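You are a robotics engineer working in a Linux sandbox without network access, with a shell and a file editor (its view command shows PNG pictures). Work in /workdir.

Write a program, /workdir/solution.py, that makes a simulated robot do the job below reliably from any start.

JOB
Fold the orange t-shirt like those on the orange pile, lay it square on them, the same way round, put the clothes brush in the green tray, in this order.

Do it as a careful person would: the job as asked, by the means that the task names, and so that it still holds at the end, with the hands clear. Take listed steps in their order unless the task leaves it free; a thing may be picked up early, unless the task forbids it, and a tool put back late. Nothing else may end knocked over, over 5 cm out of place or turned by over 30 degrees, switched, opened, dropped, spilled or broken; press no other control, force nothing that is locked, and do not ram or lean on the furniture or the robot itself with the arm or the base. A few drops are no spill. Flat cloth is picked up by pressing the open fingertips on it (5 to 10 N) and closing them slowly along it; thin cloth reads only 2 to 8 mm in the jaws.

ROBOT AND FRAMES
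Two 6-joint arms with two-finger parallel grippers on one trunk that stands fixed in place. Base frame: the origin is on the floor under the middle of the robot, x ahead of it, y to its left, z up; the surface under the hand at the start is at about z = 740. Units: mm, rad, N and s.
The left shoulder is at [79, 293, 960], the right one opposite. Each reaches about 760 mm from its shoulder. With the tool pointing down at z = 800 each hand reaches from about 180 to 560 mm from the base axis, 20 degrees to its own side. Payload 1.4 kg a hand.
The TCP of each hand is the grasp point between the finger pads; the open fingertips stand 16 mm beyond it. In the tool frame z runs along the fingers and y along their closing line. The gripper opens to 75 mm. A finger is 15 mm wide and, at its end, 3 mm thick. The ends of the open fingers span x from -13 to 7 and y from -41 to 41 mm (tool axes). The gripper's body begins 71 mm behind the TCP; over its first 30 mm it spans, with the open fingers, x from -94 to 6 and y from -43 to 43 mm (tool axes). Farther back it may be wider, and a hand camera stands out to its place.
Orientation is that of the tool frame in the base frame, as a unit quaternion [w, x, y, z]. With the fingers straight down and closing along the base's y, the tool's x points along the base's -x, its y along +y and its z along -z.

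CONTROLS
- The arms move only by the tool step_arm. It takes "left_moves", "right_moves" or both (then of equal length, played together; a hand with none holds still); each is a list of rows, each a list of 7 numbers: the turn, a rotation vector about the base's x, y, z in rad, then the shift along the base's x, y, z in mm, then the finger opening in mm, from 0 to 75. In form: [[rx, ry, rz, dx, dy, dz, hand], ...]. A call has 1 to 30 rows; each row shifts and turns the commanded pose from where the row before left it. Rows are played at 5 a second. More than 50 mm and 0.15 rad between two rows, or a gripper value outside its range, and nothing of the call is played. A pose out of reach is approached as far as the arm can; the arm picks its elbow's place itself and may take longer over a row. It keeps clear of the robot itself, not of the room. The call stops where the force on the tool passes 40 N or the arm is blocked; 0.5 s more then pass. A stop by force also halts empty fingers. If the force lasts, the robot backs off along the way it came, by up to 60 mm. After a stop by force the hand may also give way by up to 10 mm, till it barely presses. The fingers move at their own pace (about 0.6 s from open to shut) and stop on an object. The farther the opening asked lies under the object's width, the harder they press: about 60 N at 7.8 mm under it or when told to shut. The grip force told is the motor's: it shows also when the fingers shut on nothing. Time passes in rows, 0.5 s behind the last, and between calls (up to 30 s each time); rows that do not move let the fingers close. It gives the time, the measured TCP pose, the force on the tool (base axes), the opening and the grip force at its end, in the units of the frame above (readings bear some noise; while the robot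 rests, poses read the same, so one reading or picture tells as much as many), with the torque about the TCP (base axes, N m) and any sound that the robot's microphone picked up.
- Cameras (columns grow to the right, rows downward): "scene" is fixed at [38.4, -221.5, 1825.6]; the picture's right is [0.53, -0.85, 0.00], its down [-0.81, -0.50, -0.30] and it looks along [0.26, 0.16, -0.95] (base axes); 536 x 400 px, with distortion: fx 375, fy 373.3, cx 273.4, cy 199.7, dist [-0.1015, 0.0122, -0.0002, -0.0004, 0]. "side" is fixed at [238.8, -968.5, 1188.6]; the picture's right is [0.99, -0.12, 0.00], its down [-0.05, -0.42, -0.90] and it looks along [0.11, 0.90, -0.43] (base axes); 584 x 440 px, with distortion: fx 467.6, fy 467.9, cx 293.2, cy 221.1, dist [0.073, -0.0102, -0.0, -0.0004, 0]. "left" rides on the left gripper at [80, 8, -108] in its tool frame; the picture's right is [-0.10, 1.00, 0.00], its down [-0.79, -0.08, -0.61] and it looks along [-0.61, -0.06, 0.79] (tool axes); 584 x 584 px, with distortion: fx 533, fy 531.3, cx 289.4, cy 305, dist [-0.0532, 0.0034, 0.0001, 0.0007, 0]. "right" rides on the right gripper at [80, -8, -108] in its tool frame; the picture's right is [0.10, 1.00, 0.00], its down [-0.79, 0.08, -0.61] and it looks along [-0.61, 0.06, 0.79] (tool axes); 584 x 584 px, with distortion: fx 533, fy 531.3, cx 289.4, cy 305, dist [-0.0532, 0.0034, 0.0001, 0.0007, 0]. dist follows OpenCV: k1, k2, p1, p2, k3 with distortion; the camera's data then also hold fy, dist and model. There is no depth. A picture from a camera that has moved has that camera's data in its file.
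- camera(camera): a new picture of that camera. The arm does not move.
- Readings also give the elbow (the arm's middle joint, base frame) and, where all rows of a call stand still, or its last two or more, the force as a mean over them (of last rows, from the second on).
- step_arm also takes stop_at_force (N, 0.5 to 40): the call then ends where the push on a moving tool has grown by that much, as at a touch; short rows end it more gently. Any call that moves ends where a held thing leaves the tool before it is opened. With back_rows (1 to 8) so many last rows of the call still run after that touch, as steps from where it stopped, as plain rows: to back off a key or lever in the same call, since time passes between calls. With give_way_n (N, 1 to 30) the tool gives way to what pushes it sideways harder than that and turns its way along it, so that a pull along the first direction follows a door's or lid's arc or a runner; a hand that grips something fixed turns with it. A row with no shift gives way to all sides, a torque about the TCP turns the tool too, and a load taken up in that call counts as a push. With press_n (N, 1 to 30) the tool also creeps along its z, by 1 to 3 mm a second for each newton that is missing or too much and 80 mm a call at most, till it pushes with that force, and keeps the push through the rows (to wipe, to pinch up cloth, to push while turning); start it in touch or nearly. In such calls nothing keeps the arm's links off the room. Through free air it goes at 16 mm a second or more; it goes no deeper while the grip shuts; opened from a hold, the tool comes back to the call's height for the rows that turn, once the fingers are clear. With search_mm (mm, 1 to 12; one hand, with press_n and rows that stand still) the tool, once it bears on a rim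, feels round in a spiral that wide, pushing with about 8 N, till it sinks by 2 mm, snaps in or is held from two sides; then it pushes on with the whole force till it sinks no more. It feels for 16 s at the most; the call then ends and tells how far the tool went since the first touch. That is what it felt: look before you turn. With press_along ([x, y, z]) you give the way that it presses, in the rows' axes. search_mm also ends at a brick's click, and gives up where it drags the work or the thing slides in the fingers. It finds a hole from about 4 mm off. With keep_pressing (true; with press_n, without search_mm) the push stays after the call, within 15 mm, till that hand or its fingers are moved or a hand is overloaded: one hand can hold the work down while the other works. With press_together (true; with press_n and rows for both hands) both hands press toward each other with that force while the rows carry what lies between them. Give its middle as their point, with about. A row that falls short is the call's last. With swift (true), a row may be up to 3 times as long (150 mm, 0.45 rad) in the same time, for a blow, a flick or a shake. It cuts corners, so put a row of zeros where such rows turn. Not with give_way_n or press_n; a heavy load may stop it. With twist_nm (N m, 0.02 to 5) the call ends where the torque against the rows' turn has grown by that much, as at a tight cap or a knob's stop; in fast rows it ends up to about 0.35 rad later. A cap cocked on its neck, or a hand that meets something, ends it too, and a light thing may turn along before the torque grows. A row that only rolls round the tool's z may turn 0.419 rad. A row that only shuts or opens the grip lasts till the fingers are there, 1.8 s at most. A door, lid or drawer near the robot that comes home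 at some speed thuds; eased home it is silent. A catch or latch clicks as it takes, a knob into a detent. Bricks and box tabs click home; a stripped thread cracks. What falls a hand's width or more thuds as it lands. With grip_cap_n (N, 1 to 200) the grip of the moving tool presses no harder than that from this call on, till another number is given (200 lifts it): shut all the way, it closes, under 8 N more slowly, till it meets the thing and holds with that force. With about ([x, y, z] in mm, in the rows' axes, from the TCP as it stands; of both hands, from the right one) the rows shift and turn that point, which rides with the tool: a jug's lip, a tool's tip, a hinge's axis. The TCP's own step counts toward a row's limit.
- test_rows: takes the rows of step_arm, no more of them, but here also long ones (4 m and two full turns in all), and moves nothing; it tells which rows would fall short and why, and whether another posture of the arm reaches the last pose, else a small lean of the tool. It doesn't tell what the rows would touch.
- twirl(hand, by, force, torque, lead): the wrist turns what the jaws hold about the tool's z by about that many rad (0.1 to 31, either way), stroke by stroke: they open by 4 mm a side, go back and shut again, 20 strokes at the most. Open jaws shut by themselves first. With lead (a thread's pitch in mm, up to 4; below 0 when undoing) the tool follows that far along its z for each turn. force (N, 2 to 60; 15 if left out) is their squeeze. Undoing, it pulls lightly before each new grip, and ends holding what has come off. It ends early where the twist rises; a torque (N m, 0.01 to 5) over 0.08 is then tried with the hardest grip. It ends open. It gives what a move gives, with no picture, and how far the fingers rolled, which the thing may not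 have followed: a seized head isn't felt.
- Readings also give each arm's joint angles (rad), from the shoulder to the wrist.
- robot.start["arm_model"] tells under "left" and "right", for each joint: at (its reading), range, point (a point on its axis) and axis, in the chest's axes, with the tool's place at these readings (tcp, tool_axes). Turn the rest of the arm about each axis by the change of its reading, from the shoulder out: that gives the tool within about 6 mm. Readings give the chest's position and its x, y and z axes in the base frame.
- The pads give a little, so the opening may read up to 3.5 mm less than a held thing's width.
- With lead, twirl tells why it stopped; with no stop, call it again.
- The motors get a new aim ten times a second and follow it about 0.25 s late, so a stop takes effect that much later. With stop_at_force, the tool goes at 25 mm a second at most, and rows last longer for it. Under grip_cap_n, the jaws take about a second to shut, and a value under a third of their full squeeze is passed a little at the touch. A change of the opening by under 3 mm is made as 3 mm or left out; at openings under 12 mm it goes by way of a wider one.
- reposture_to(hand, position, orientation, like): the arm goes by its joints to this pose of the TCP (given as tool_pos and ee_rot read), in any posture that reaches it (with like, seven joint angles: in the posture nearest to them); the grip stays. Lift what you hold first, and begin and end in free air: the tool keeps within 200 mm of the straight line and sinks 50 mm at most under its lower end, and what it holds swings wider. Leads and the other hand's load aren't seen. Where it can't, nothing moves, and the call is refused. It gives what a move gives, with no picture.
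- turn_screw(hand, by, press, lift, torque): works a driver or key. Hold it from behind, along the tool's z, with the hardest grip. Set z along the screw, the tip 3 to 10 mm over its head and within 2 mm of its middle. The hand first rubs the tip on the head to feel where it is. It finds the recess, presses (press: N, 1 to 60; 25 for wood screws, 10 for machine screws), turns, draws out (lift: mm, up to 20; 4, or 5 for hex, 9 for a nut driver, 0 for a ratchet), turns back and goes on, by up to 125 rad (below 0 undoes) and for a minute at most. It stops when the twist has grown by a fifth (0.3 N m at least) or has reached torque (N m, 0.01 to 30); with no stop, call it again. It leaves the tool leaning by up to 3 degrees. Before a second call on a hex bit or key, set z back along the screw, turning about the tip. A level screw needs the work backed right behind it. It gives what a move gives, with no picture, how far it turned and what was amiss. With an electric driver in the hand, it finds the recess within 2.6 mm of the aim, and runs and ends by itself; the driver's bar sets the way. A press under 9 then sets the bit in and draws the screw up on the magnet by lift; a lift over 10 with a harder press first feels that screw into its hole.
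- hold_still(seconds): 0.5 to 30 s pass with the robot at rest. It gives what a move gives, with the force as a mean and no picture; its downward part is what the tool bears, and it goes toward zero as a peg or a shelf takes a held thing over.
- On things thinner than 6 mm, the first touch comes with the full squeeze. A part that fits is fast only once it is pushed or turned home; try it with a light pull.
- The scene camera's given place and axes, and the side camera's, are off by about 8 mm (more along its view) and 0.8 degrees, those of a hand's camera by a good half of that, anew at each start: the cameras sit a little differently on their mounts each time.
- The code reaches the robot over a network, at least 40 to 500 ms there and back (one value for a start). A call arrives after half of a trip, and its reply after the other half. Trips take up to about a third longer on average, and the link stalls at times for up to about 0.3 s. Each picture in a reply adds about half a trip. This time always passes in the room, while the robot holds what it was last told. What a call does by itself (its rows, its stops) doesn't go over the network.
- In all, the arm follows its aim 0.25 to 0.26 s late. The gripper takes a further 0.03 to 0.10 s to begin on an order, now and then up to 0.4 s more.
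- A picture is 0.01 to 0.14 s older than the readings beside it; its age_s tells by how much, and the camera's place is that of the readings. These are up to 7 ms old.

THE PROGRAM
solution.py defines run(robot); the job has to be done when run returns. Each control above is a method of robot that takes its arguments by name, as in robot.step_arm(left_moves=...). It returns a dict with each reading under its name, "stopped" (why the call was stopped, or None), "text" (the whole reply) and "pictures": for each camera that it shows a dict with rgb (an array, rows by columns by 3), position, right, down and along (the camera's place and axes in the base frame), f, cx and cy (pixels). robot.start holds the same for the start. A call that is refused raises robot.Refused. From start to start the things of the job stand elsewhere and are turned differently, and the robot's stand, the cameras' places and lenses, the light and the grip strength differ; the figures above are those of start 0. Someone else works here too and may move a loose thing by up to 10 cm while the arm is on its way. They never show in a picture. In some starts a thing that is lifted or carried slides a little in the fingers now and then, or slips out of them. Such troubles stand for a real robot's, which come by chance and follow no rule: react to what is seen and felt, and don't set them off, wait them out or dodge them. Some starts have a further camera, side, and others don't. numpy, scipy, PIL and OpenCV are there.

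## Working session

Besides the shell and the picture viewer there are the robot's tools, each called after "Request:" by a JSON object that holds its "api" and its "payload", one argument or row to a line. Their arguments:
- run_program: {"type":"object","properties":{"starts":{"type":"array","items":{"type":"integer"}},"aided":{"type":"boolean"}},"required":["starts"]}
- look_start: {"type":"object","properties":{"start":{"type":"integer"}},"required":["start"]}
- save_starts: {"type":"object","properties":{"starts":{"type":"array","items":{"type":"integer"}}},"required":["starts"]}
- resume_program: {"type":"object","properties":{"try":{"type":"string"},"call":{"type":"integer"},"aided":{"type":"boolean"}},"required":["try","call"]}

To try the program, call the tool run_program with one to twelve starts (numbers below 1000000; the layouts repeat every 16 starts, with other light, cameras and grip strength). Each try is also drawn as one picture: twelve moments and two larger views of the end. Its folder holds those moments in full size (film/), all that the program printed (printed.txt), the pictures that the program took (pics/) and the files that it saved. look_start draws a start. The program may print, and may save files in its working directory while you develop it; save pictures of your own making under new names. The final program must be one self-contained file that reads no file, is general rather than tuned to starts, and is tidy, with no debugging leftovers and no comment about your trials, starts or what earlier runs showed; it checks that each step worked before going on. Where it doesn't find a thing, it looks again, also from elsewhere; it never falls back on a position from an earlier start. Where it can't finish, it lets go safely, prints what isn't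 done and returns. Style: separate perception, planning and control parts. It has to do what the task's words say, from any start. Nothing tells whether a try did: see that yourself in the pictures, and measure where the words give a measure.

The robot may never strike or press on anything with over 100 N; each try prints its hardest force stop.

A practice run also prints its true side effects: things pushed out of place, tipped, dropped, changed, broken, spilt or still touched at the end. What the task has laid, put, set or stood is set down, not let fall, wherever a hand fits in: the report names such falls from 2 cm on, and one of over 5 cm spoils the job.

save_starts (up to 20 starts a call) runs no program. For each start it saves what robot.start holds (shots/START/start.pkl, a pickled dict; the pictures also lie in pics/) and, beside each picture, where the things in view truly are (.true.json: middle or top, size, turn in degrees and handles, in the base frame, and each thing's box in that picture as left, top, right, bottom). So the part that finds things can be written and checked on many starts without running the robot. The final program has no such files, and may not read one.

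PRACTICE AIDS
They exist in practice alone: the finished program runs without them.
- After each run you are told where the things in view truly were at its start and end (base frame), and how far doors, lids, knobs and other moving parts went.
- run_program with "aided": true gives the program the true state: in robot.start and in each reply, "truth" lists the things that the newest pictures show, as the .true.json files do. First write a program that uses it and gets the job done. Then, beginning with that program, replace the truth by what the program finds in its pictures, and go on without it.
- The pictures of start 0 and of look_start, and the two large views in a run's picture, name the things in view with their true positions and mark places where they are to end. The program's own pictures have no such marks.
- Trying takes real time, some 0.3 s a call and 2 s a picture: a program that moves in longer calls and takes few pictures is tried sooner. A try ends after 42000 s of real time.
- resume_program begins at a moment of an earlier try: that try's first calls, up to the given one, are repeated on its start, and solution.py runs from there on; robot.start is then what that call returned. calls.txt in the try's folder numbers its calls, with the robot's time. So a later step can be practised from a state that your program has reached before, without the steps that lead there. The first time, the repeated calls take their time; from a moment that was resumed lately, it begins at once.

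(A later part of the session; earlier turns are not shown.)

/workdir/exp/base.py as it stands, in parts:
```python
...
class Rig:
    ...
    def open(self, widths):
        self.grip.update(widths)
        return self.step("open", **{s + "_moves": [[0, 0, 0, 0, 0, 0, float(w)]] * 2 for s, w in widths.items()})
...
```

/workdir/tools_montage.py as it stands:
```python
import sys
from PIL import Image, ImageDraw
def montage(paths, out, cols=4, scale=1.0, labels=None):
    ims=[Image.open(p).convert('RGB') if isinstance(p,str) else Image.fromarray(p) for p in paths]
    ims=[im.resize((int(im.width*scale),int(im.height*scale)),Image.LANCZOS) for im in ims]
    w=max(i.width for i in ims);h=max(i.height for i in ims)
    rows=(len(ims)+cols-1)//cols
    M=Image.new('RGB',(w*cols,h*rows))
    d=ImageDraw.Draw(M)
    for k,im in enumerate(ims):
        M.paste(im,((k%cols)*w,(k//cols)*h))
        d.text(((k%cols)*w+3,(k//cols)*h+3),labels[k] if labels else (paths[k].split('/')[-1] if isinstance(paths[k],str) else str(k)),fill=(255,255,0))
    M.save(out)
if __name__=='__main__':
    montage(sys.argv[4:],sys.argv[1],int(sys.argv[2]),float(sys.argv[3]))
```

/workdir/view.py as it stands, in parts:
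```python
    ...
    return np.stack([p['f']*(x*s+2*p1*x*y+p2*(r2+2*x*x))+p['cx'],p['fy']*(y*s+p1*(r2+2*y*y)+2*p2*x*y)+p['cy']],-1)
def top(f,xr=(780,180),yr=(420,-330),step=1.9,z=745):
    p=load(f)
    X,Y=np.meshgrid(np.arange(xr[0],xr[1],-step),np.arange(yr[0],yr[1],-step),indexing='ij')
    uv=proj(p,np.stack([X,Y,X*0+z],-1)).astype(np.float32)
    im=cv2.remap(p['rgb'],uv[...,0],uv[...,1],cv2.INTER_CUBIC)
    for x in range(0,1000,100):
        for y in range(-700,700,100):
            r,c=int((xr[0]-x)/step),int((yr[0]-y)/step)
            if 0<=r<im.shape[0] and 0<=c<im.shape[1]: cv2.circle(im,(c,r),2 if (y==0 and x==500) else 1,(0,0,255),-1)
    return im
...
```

Request:
{"api": "run_program", "payload": {
  "starts": [0,16,32,48,64,80,96,112],
  "aided": true
}}

```text
start 0: the program ran to its end; ended at 106 s after 35 calls; force stops 0; side effects: none; picture: runs/009_start0/film.png
truly, at the start (base frame, mm): orange shop t-shirt middle [462.0, 35.0, 742.0], its own corners (two of the hem, then the upper outer ends) [[672.0, -109.0, 742.0], [662.0, 192.0, 743.0], [353.0, 261.0, 743.0], [369.0, -199.0, 743.0]], the middle of its top edge [282.0, 29.0, 742.0], 100% lying open; clothes brush middle [363.0, 385.0, 755.0], turned -51.0 degrees; green tray top [405.0, -495.0, 744.0], turned -90.0 degrees; folded orange t-shirt middle [377.0, -326.0, 770.0], turned -76.0 degrees; folded orange t-shirt middle [384.0, -327.0, 750.0], turned -78.0 degrees
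truly, at the end (base frame, mm): orange shop t-shirt middle [395.0, -320.0, 799.0], its own corners (two of the hem, then the upper outer ends) [[439.0, -205.0, 761.0], [442.0, -404.0, 775.0], [488.0, -365.0, 787.0], [475.0, -245.0, 747.0]], the middle of its top edge [455.0, -319.0, 782.0], 27% lying open; clothes brush middle [363.0, 385.0, 755.0], turned -51.0 degrees; green tray top [405.0, -495.0, 744.0], turned -90.0 degrees; folded orange t-shirt middle [377.0, -326.0, 770.0], turned -76.0 degrees; folded orange t-shirt middle [384.0, -327.0, 750.0], turned -78.0 degrees; green tray middle [405.0, -495.0, 750.0], turned -90.0 degrees
grab [3.1, 3.9] grab [4.5, 5.3] grab [9.1, 10.2] grab [3.1]    !! reach right lay -15
   !! reach right move -11

start 16: the program ran to its end; ended at 102 s after 35 calls; force stops 0; side effects: none; picture: runs/009_start16/film.png
truly, at the start (base frame, mm): orange shop t-shirt middle [462.0, 35.0, 742.0], its own corners (two of the hem, then the upper outer ends) [[672.0, -109.0, 742.0], [662.0, 192.0, 743.0], [353.0, 261.0, 743.0], [369.0, -199.0, 743.0]], the middle of its top edge [282.0, 29.0, 742.0], 100% lying open; clothes brush middle [363.0, 385.0, 755.0], turned -51.0 degrees; green tray top [405.0, -495.0, 744.0], turned -90.0 degrees; folded orange t-shirt middle [377.0, -326.0, 770.0], turned -76.0 degrees; folded orange t-shirt middle [384.0, -327.0, 750.0], turned -78.0 degrees
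truly, at the end (base frame, mm): orange shop t-shirt middle [411.0, -324.0, 802.0], its own corners (two of the hem, then the upper outer ends) [[419.0, -245.0, 782.0], [410.0, -327.0, 782.0], [505.0, -357.0, 741.0], [475.0, -276.0, 756.0]], the middle of its top edge [489.0, -347.0, 784.0], 24% lying open; clothes brush middle [363.0, 385.0, 755.0], turned -51.0 degrees; green tray top [405.0, -495.0, 744.0], turned -90.0 degrees; folded orange t-shirt middle [377.0, -326.0, 770.0], turned -76.0 degrees; folded orange t-shirt middle [384.0, -327.0, 750.0], turned -78.0 degrees; green tray middle [405.0, -495.0, 750.0], turned -90.0 degrees
grab [3.8, 4.1] grab [4.6, 4.3] grab [4.1, 4.9] grab [4.6]    !! reach right lay -27
   !! reach right move -10

start 32: the program ran to its end; ended at 107 s after 37 calls; force stops 0; side effects: none; picture: runs/009_start32/film.png
truly, at the start (base frame, mm): orange shop t-shirt middle [462.0, 35.0, 742.0], its own corners (two of the hem, then the upper outer ends) [[672.0, -109.0, 742.0], [662.0, 192.0, 743.0], [353.0, 261.0, 743.0], [369.0, -199.0, 743.0]], the middle of its top edge [282.0, 29.0, 742.0], 100% lying open; clothes brush middle [363.0, 385.0, 755.0], turned -51.0 degrees; green tray top [405.0, -495.0, 744.0], turned -90.0 degrees; folded orange t-shirt middle [377.0, -326.0, 770.0], turned -76.0 degrees; folded orange t-shirt middle [384.0, -327.0, 750.0], turned -78.0 degrees
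truly, at the end (base frame, mm): orange shop t-shirt middle [409.0, -127.0, 768.0], its own corners (two of the hem, then the upper outer ends) [[415.0, -31.0, 741.0], [351.0, -162.0, 741.0], [385.0, -164.0, 741.0], [459.0, -30.0, 741.0]], the middle of its top edge [393.0, -171.0, 741.0], 25% lying open; clothes brush middle [363.0, 385.0, 755.0], turned -51.0 degrees; green tray top [405.0, -495.0, 744.0], turned -90.0 degrees; folded orange t-shirt middle [377.0, -326.0, 770.0], turned -76.0 degrees; folded orange t-shirt middle [384.0, -327.0, 750.0], turned -78.0 degrees; green tray middle [405.0, -495.0, 750.0], turned -90.0 degrees
grab [3.3, 3.0] grab [3.0, 4.2] grab [4.2, 3.9] grab [12.9, 14.7]    !! reach right carry -226
   !! reach right lay -225
   !! reach right move -9
   !! reach right park -6

start 48: the program ran to its end; ended at 108 s after 37 calls; force stops 0; side effects: none; picture: runs/009_start48/film.png
truly, at the start (base frame, mm): orange shop t-shirt middle [462.0, 35.0, 742.0], its own corners (two of the hem, then the upper outer ends) [[672.0, -109.0, 742.0], [662.0, 192.0, 743.0], [353.0, 261.0, 743.0], [369.0, -199.0, 743.0]], the middle of its top edge [282.0, 29.0, 742.0], 100% lying open; clothes brush middle [363.0, 385.0, 755.0], turned -51.0 degrees; green tray top [405.0, -495.0, 744.0], turned -90.0 degrees; folded orange t-shirt middle [377.0, -326.0, 770.0], turned -76.0 degrees; folded orange t-shirt middle [384.0, -327.0, 750.0], turned -78.0 degrees; green tray middle [405.0, -495.0, 750.0], turned -90.0 degrees
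truly, at the end (base frame, mm): orange shop t-shirt middle [444.0, -139.0, 771.0], its own corners (two of the hem, then the upper outer ends) [[395.0, -87.0, 742.0], [380.0, -204.0, 742.0], [415.0, -215.0, 744.0], [447.0, -81.0, 741.0]], the middle of its top edge [458.0, -151.0, 742.0], 22% lying open; clothes brush middle [363.0, 385.0, 755.0], turned -51.0 degrees; green tray top [405.0, -495.0, 744.0], turned -90.0 degrees; folded orange t-shirt middle [377.0, -326.0, 770.0], turned -76.0 degrees; folded orange t-shirt middle [384.0, -327.0, 750.0], turned -78.0 degrees; green tray middle [405.0, -495.0, 750.0], turned -90.0 degrees
grab [3.9, 4.5] grab [4.0, 4.2] grab [3.9, 4.2] grab [3.9, 3.4]    !! reach right carry -205
   !! reach left lay -16
   !! reach right lay -227
   !! reach right move -6
   !! reach right park -11

start 64: the program ran to its end; ended at 162 s after 44 calls; force stops 0; side effects: none; picture: runs/009_start64/film.png
truly, at the start (base frame, mm): orange shop t-shirt middle [462.0, 35.0, 742.0], its own corners (two of the hem, then the upper outer ends) [[672.0, -109.0, 742.0], [662.0, 192.0, 743.0], [353.0, 261.0, 743.0], [369.0, -199.0, 743.0]], the middle of its top edge [282.0, 29.0, 742.0], 100% lying open; clothes brush middle [363.0, 385.0, 755.0], turned -51.0 degrees; green tray top [405.0, -495.0, 744.0], turned -90.0 degrees; folded orange t-shirt middle [377.0, -326.0, 770.0], turned -76.0 degrees; folded orange t-shirt middle [384.0, -327.0, 750.0], turned -78.0 degrees
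truly, at the end (base frame, mm): orange shop t-shirt middle [441.0, -325.0, 799.0], its own corners (two of the hem, then the upper outer ends) [[396.0, -249.0, 792.0], [420.0, -423.0, 756.0], [451.0, -405.0, 770.0], [413.0, -319.0, 781.0]], the middle of its top edge [490.0, -316.0, 742.0], 24% lying open; clothes brush middle [363.0, 385.0, 755.0], turned -51.0 degrees; green tray top [405.0, -495.0, 744.0], turned -90.0 degrees; folded orange t-shirt middle [377.0, -326.0, 770.0], turned -76.0 degrees; folded orange t-shirt middle [384.0, -327.0, 750.0], turned -78.0 degrees; green tray middle [405.0, -495.0, 750.0], turned -90.0 degrees
grab [3.6, 3.6] grab [2.8, 3.2] grab [3.2, 3.2] grab [19.6, 18.0] grab [6.0, 4.4]    !! reach right carry -8
   !! reach right lay -87
   !! reach right move -6

start 80: the program ran to its end; ended at 109 s after 37 calls; force stops 0; side effects: none; picture: runs/009_start80/film.png
truly, at the start (base frame, mm): orange shop t-shirt middle [462.0, 35.0, 742.0], its own corners (two of the hem, then the upper outer ends) [[672.0, -109.0, 742.0], [662.0, 192.0, 743.0], [353.0, 261.0, 743.0], [369.0, -199.0, 743.0]], the middle of its top edge [282.0, 29.0, 742.0], 100% lying open; clothes brush middle [363.0, 385.0, 755.0], turned -51.0 degrees; green tray top [405.0, -495.0, 744.0], turned -90.0 degrees; folded orange t-shirt middle [377.0, -326.0, 770.0], turned -76.0 degrees; folded orange t-shirt middle [384.0, -327.0, 750.0], turned -78.0 degrees
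truly, at the end (base frame, mm): orange shop t-shirt middle [417.0, -106.0, 766.0], its own corners (two of the hem, then the upper outer ends) [[441.0, -52.0, 742.0], [384.0, -121.0, 743.0], [409.0, -119.0, 741.0], [411.0, -102.0, 741.0]], the middle of its top edge [458.0, -163.0, 742.0], 24% lying open; clothes brush middle [363.0, 385.0, 755.0], turned -51.0 degrees; green tray top [405.0, -495.0, 744.0], turned -90.0 degrees; folded orange t-shirt middle [377.0, -326.0, 770.0], turned -76.0 degrees; folded orange t-shirt middle [384.0, -327.0, 750.0], turned -78.0 degrees; green tray middle [405.0, -495.0, 750.0], turned -90.0 degrees
grab [3.1, 4.1] grab [3.7, 4.1] grab [3.7, 2.7] grab [6.8, 5.4]    !! reach right carry -227
   !! reach right lay -228
   !! reach right move -7
   !! reach right park -6

start 96: the program ran to its end; ended at 117 s after 35 calls; force stops 0; side effects: none; picture: runs/009_start96/film.png
truly, at the start (base frame, mm): orange shop t-shirt middle [462.0, 35.0, 742.0], its own corners (two of the hem, then the upper outer ends) [[672.0, -109.0, 742.0], [662.0, 192.0, 743.0], [353.0, 261.0, 743.0], [369.0, -199.0, 743.0]], the middle of its top edge [282.0, 29.0, 742.0], 100% lying open; clothes brush middle [363.0, 385.0, 755.0], turned -51.0 degrees; green tray top [405.0, -495.0, 744.0], turned -90.0 degrees; folded orange t-shirt middle [377.0, -326.0, 770.0], turned -76.0 degrees; folded orange t-shirt middle [384.0, -327.0, 750.0], turned -78.0 degrees
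truly, at the end (base frame, mm): orange shop t-shirt middle [409.0, -325.0, 796.0], its own corners (two of the hem, then the upper outer ends) [[422.0, -222.0, 757.0], [418.0, -391.0, 790.0], [480.0, -348.0, 785.0], [489.0, -260.0, 741.0]], the middle of its top edge [481.0, -290.0, 767.0], 29% lying open; clothes brush middle [363.0, 385.0, 755.0], turned -51.0 degrees; green tray top [405.0, -495.0, 744.0], turned -90.0 degrees; folded orange t-shirt middle [377.0, -326.0, 770.0], turned -76.0 degrees; folded orange t-shirt middle [384.0, -327.0, 750.0], turned -78.0 degrees; green tray middle [405.0, -495.0, 750.0], turned -90.0 degrees
grab [3.4, 3.1] grab [5.5, 3.4] grab [4.8, 4.6] grab [2.9]    !! reach right lay -21
   !! reach right move -11

start 112: the program ran to its end; ended at 148 s after 44 calls; force stops 0; side effects: none; picture: runs/009_start112/film.png
truly, at the start (base frame, mm): orange shop t-shirt middle [462.0, 35.0, 742.0], its own corners (two of the hem, then the upper outer ends) [[672.0, -109.0, 742.0], [662.0, 192.0, 743.0], [353.0, 261.0, 743.0], [369.0, -199.0, 743.0]], the middle of its top edge [282.0, 29.0, 742.0], 100% lying open; clothes brush middle [363.0, 385.0, 755.0], turned -51.0 degrees; green tray top [405.0, -495.0, 744.0], turned -90.0 degrees; folded orange t-shirt middle [377.0, -326.0, 770.0], turned -76.0 degrees; folded orange t-shirt middle [384.0, -327.0, 750.0], turned -78.0 degrees; green tray middle [405.0, -495.0, 750.0], turned -90.0 degrees
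truly, at the end (base frame, mm): orange shop t-shirt middle [448.0, -340.0, 795.0], its own corners (two of the hem, then the upper outer ends) [[425.0, -273.0, 782.0], [409.0, -426.0, 742.0], [463.0, -383.0, 783.0], [451.0, -337.0, 782.0]], the middle of its top edge [499.0, -339.0, 752.0], 22% lying open; clothes brush middle [363.0, 385.0, 755.0], turned -51.0 degrees; green tray top [405.0, -495.0, 744.0], turned -90.0 degrees; folded orange t-shirt middle [377.0, -326.0, 770.0], turned -76.0 degrees; folded orange t-shirt middle [384.0, -327.0, 750.0], turned -78.0 degrees; green tray middle [405.0, -495.0, 750.0], turned -90.0 degrees
grab [2.9, 3.5] grab [3.5, 3.5] grab [2.9, 2.9] grab [15.7, 13.8] grab [4.8, 5.1]    !! reach right carry -8
   !! reach right lay -87
   !! reach right move -5
```

```bash
cd /workdir; sed -i 's/yr=(420,-330),step=1.9/yr=(300,-480),step=2.0/; s/xr=(780,180)/xr=(720,200)/' view.py; python3 view.py 9 2,-1 4; grep NOTE runs/009_start*/log.txt | cut -c10-200; cp tmp/a.png tmp/b.png;  python3 -c "
from tools_montage import montage
import glob
from PIL import Image
import numpy as np
ims=[];l=[]
for k in (0,16,48,64):
    for f in sorted(glob.glob(f'runs/009_start{k}/pics/*side.png'))[1:]:
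        ims.append(f);l.append(str(k))
montage(ims,'tmp/a.png',4,0.68,l)
"
```

```text
start0/log.txt:      NOTE right hand out of reach, approached as far as the arm can: row 23 (row 23: joint 6 at its end (1 is at the shoulder); short by 14.0 mm and 0.0 rad)
start112/log.txt:      NOTE right hand out of reach, approached as far as the arm can: row 6 (row 6: joint 6 at its end (1 is at the shoulder); short by 15.0 mm and 0.035 rad)
start16/log.txt:      NOTE right hand out of reach, approached as far as the arm can: row 19 (row 19: joint 6 at its end (1 is at the shoulder); short by 8.0 mm and 0.0 rad)
start32/log.txt:      NOTE right hand out of reach, approached as far as the arm can: row 21 (row 21: joint 6 at its end (1 is at the shoulder); short by 4.0 mm and 0.035 rad)
start32/log.txt:      NOTE right hand out of reach, approached as far as the arm can: row 1 (row 1: joint 6 at its end (1 is at the shoulder); short by 3.0 mm and 0.07 rad)
start32/log.txt:      NOTE right hand out of reach, approached as far as the arm can: row 1 (row 1: joint 6 at its end (1 is at the shoulder); short by 13.0 mm and 0.087 rad)
start32/log.txt:      NOTE right hand out of reach, approached as far as the arm can: row 9 (row 9: joint 3, 6 at its end (1 is at the shoulder); short by 14.0 mm and 0.0 rad)
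start48/log.txt:      NOTE right hand out of reach, approached as far as the arm can: row 24 (row 24: joint 6 at its end (1 is at the shoulder); short by 9.0 mm and 0.087 rad) / the right for
start48/log.txt:      NOTE right hand out of reach, approached as far as the arm can: row 1 (row 1: joint 6 at its end (1 is at the shoulder); short by 8.0 mm and 0.087 rad)
start48/log.txt:      NOTE right hand out of reach, approached as far as the arm can: row 1 (row 1: joint 6 at its end (1 is at the shoulder); short by 13.0 mm and 0.105 rad)
start64/log.txt:      NOTE right hand out of reach, approached as far as the arm can: row 6 (row 6: joint 6 at its end (1 is at the shoulder); short by 8.0 mm and 0.035 rad)
start80/log.txt:      NOTE right hand out of reach, approached as far as the arm can: row 22 (row 22: joint 6 at its end (1 is at the shoulder); short by 12.0 mm and 0.105 rad)
start80/log.txt:      NOTE right hand out of reach, approached as far as the arm can: row 1 (row 1: joint 6 at its end (1 is at the shoulder); short by 3.0 mm and 0.07 rad)
start80/log.txt:      NOTE right hand out of reach, approached as far as the arm can: row 1 (row 1: joint 6 at its end (1 is at the shoulder); short by 13.0 mm and 0.087 rad)
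start96/log.txt:      NOTE right hand out of reach, approached as far as the arm can: row 21 (row 21: joint 6 at its end (1 is at the shoulder); short by 7.0 mm and 0.0 rad)
```

View /workdir/tmp/b.png

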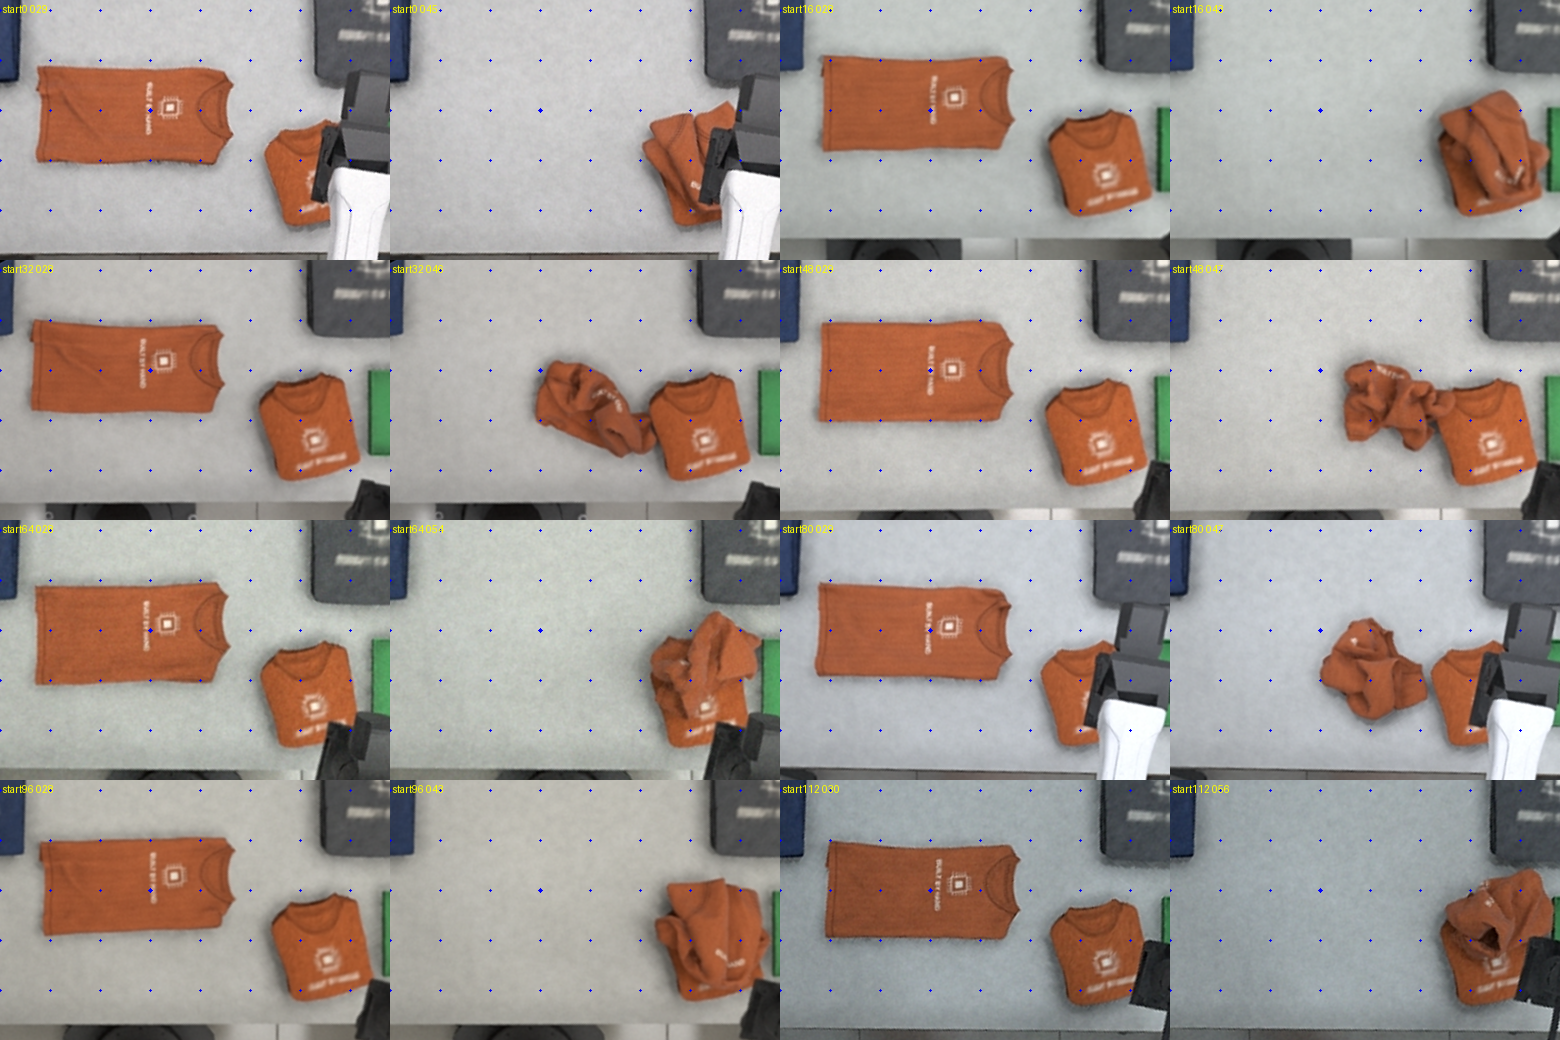

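View /workdir/tmp/a.png

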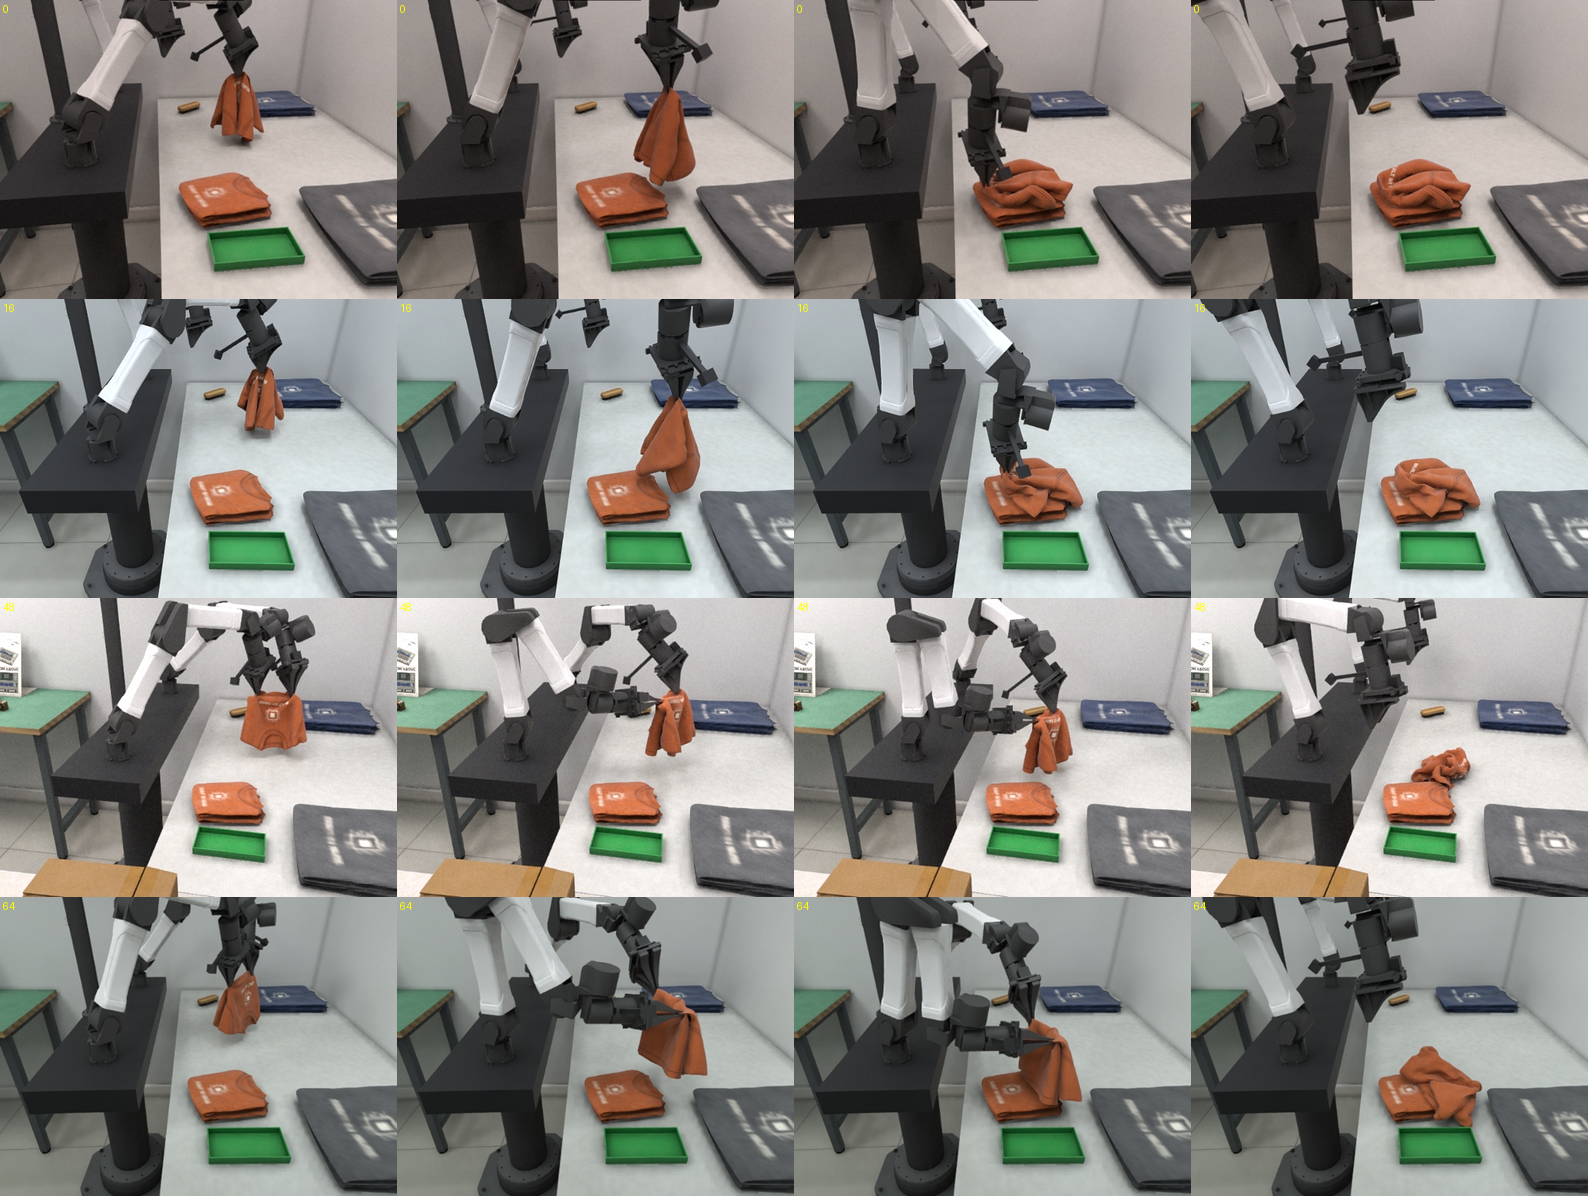

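```bash
cd /workdir
python3 -c "
from view import *
ims=[top(sorted(glob.glob(f'runs/009_start{k}/pics/*scene.png'))[3],(760,240),(300,-260),1.2) for k in (64,112)]
ims+=[np.array(Image.open(sorted(glob.glob(f'runs/009_start{k}/pics/*side.png'))[1]).convert('RGB').crop(b).resize((433,433),Image.BICUBIC)) for k,b in ((48,(320,70,480,230)),(32,(250,40,450,240)),(80,(250,40,450,240)),(112,(250,40,450,240)))]
montage(ims,'tmp/a.png',3)
"
```

```text
(no output)
```

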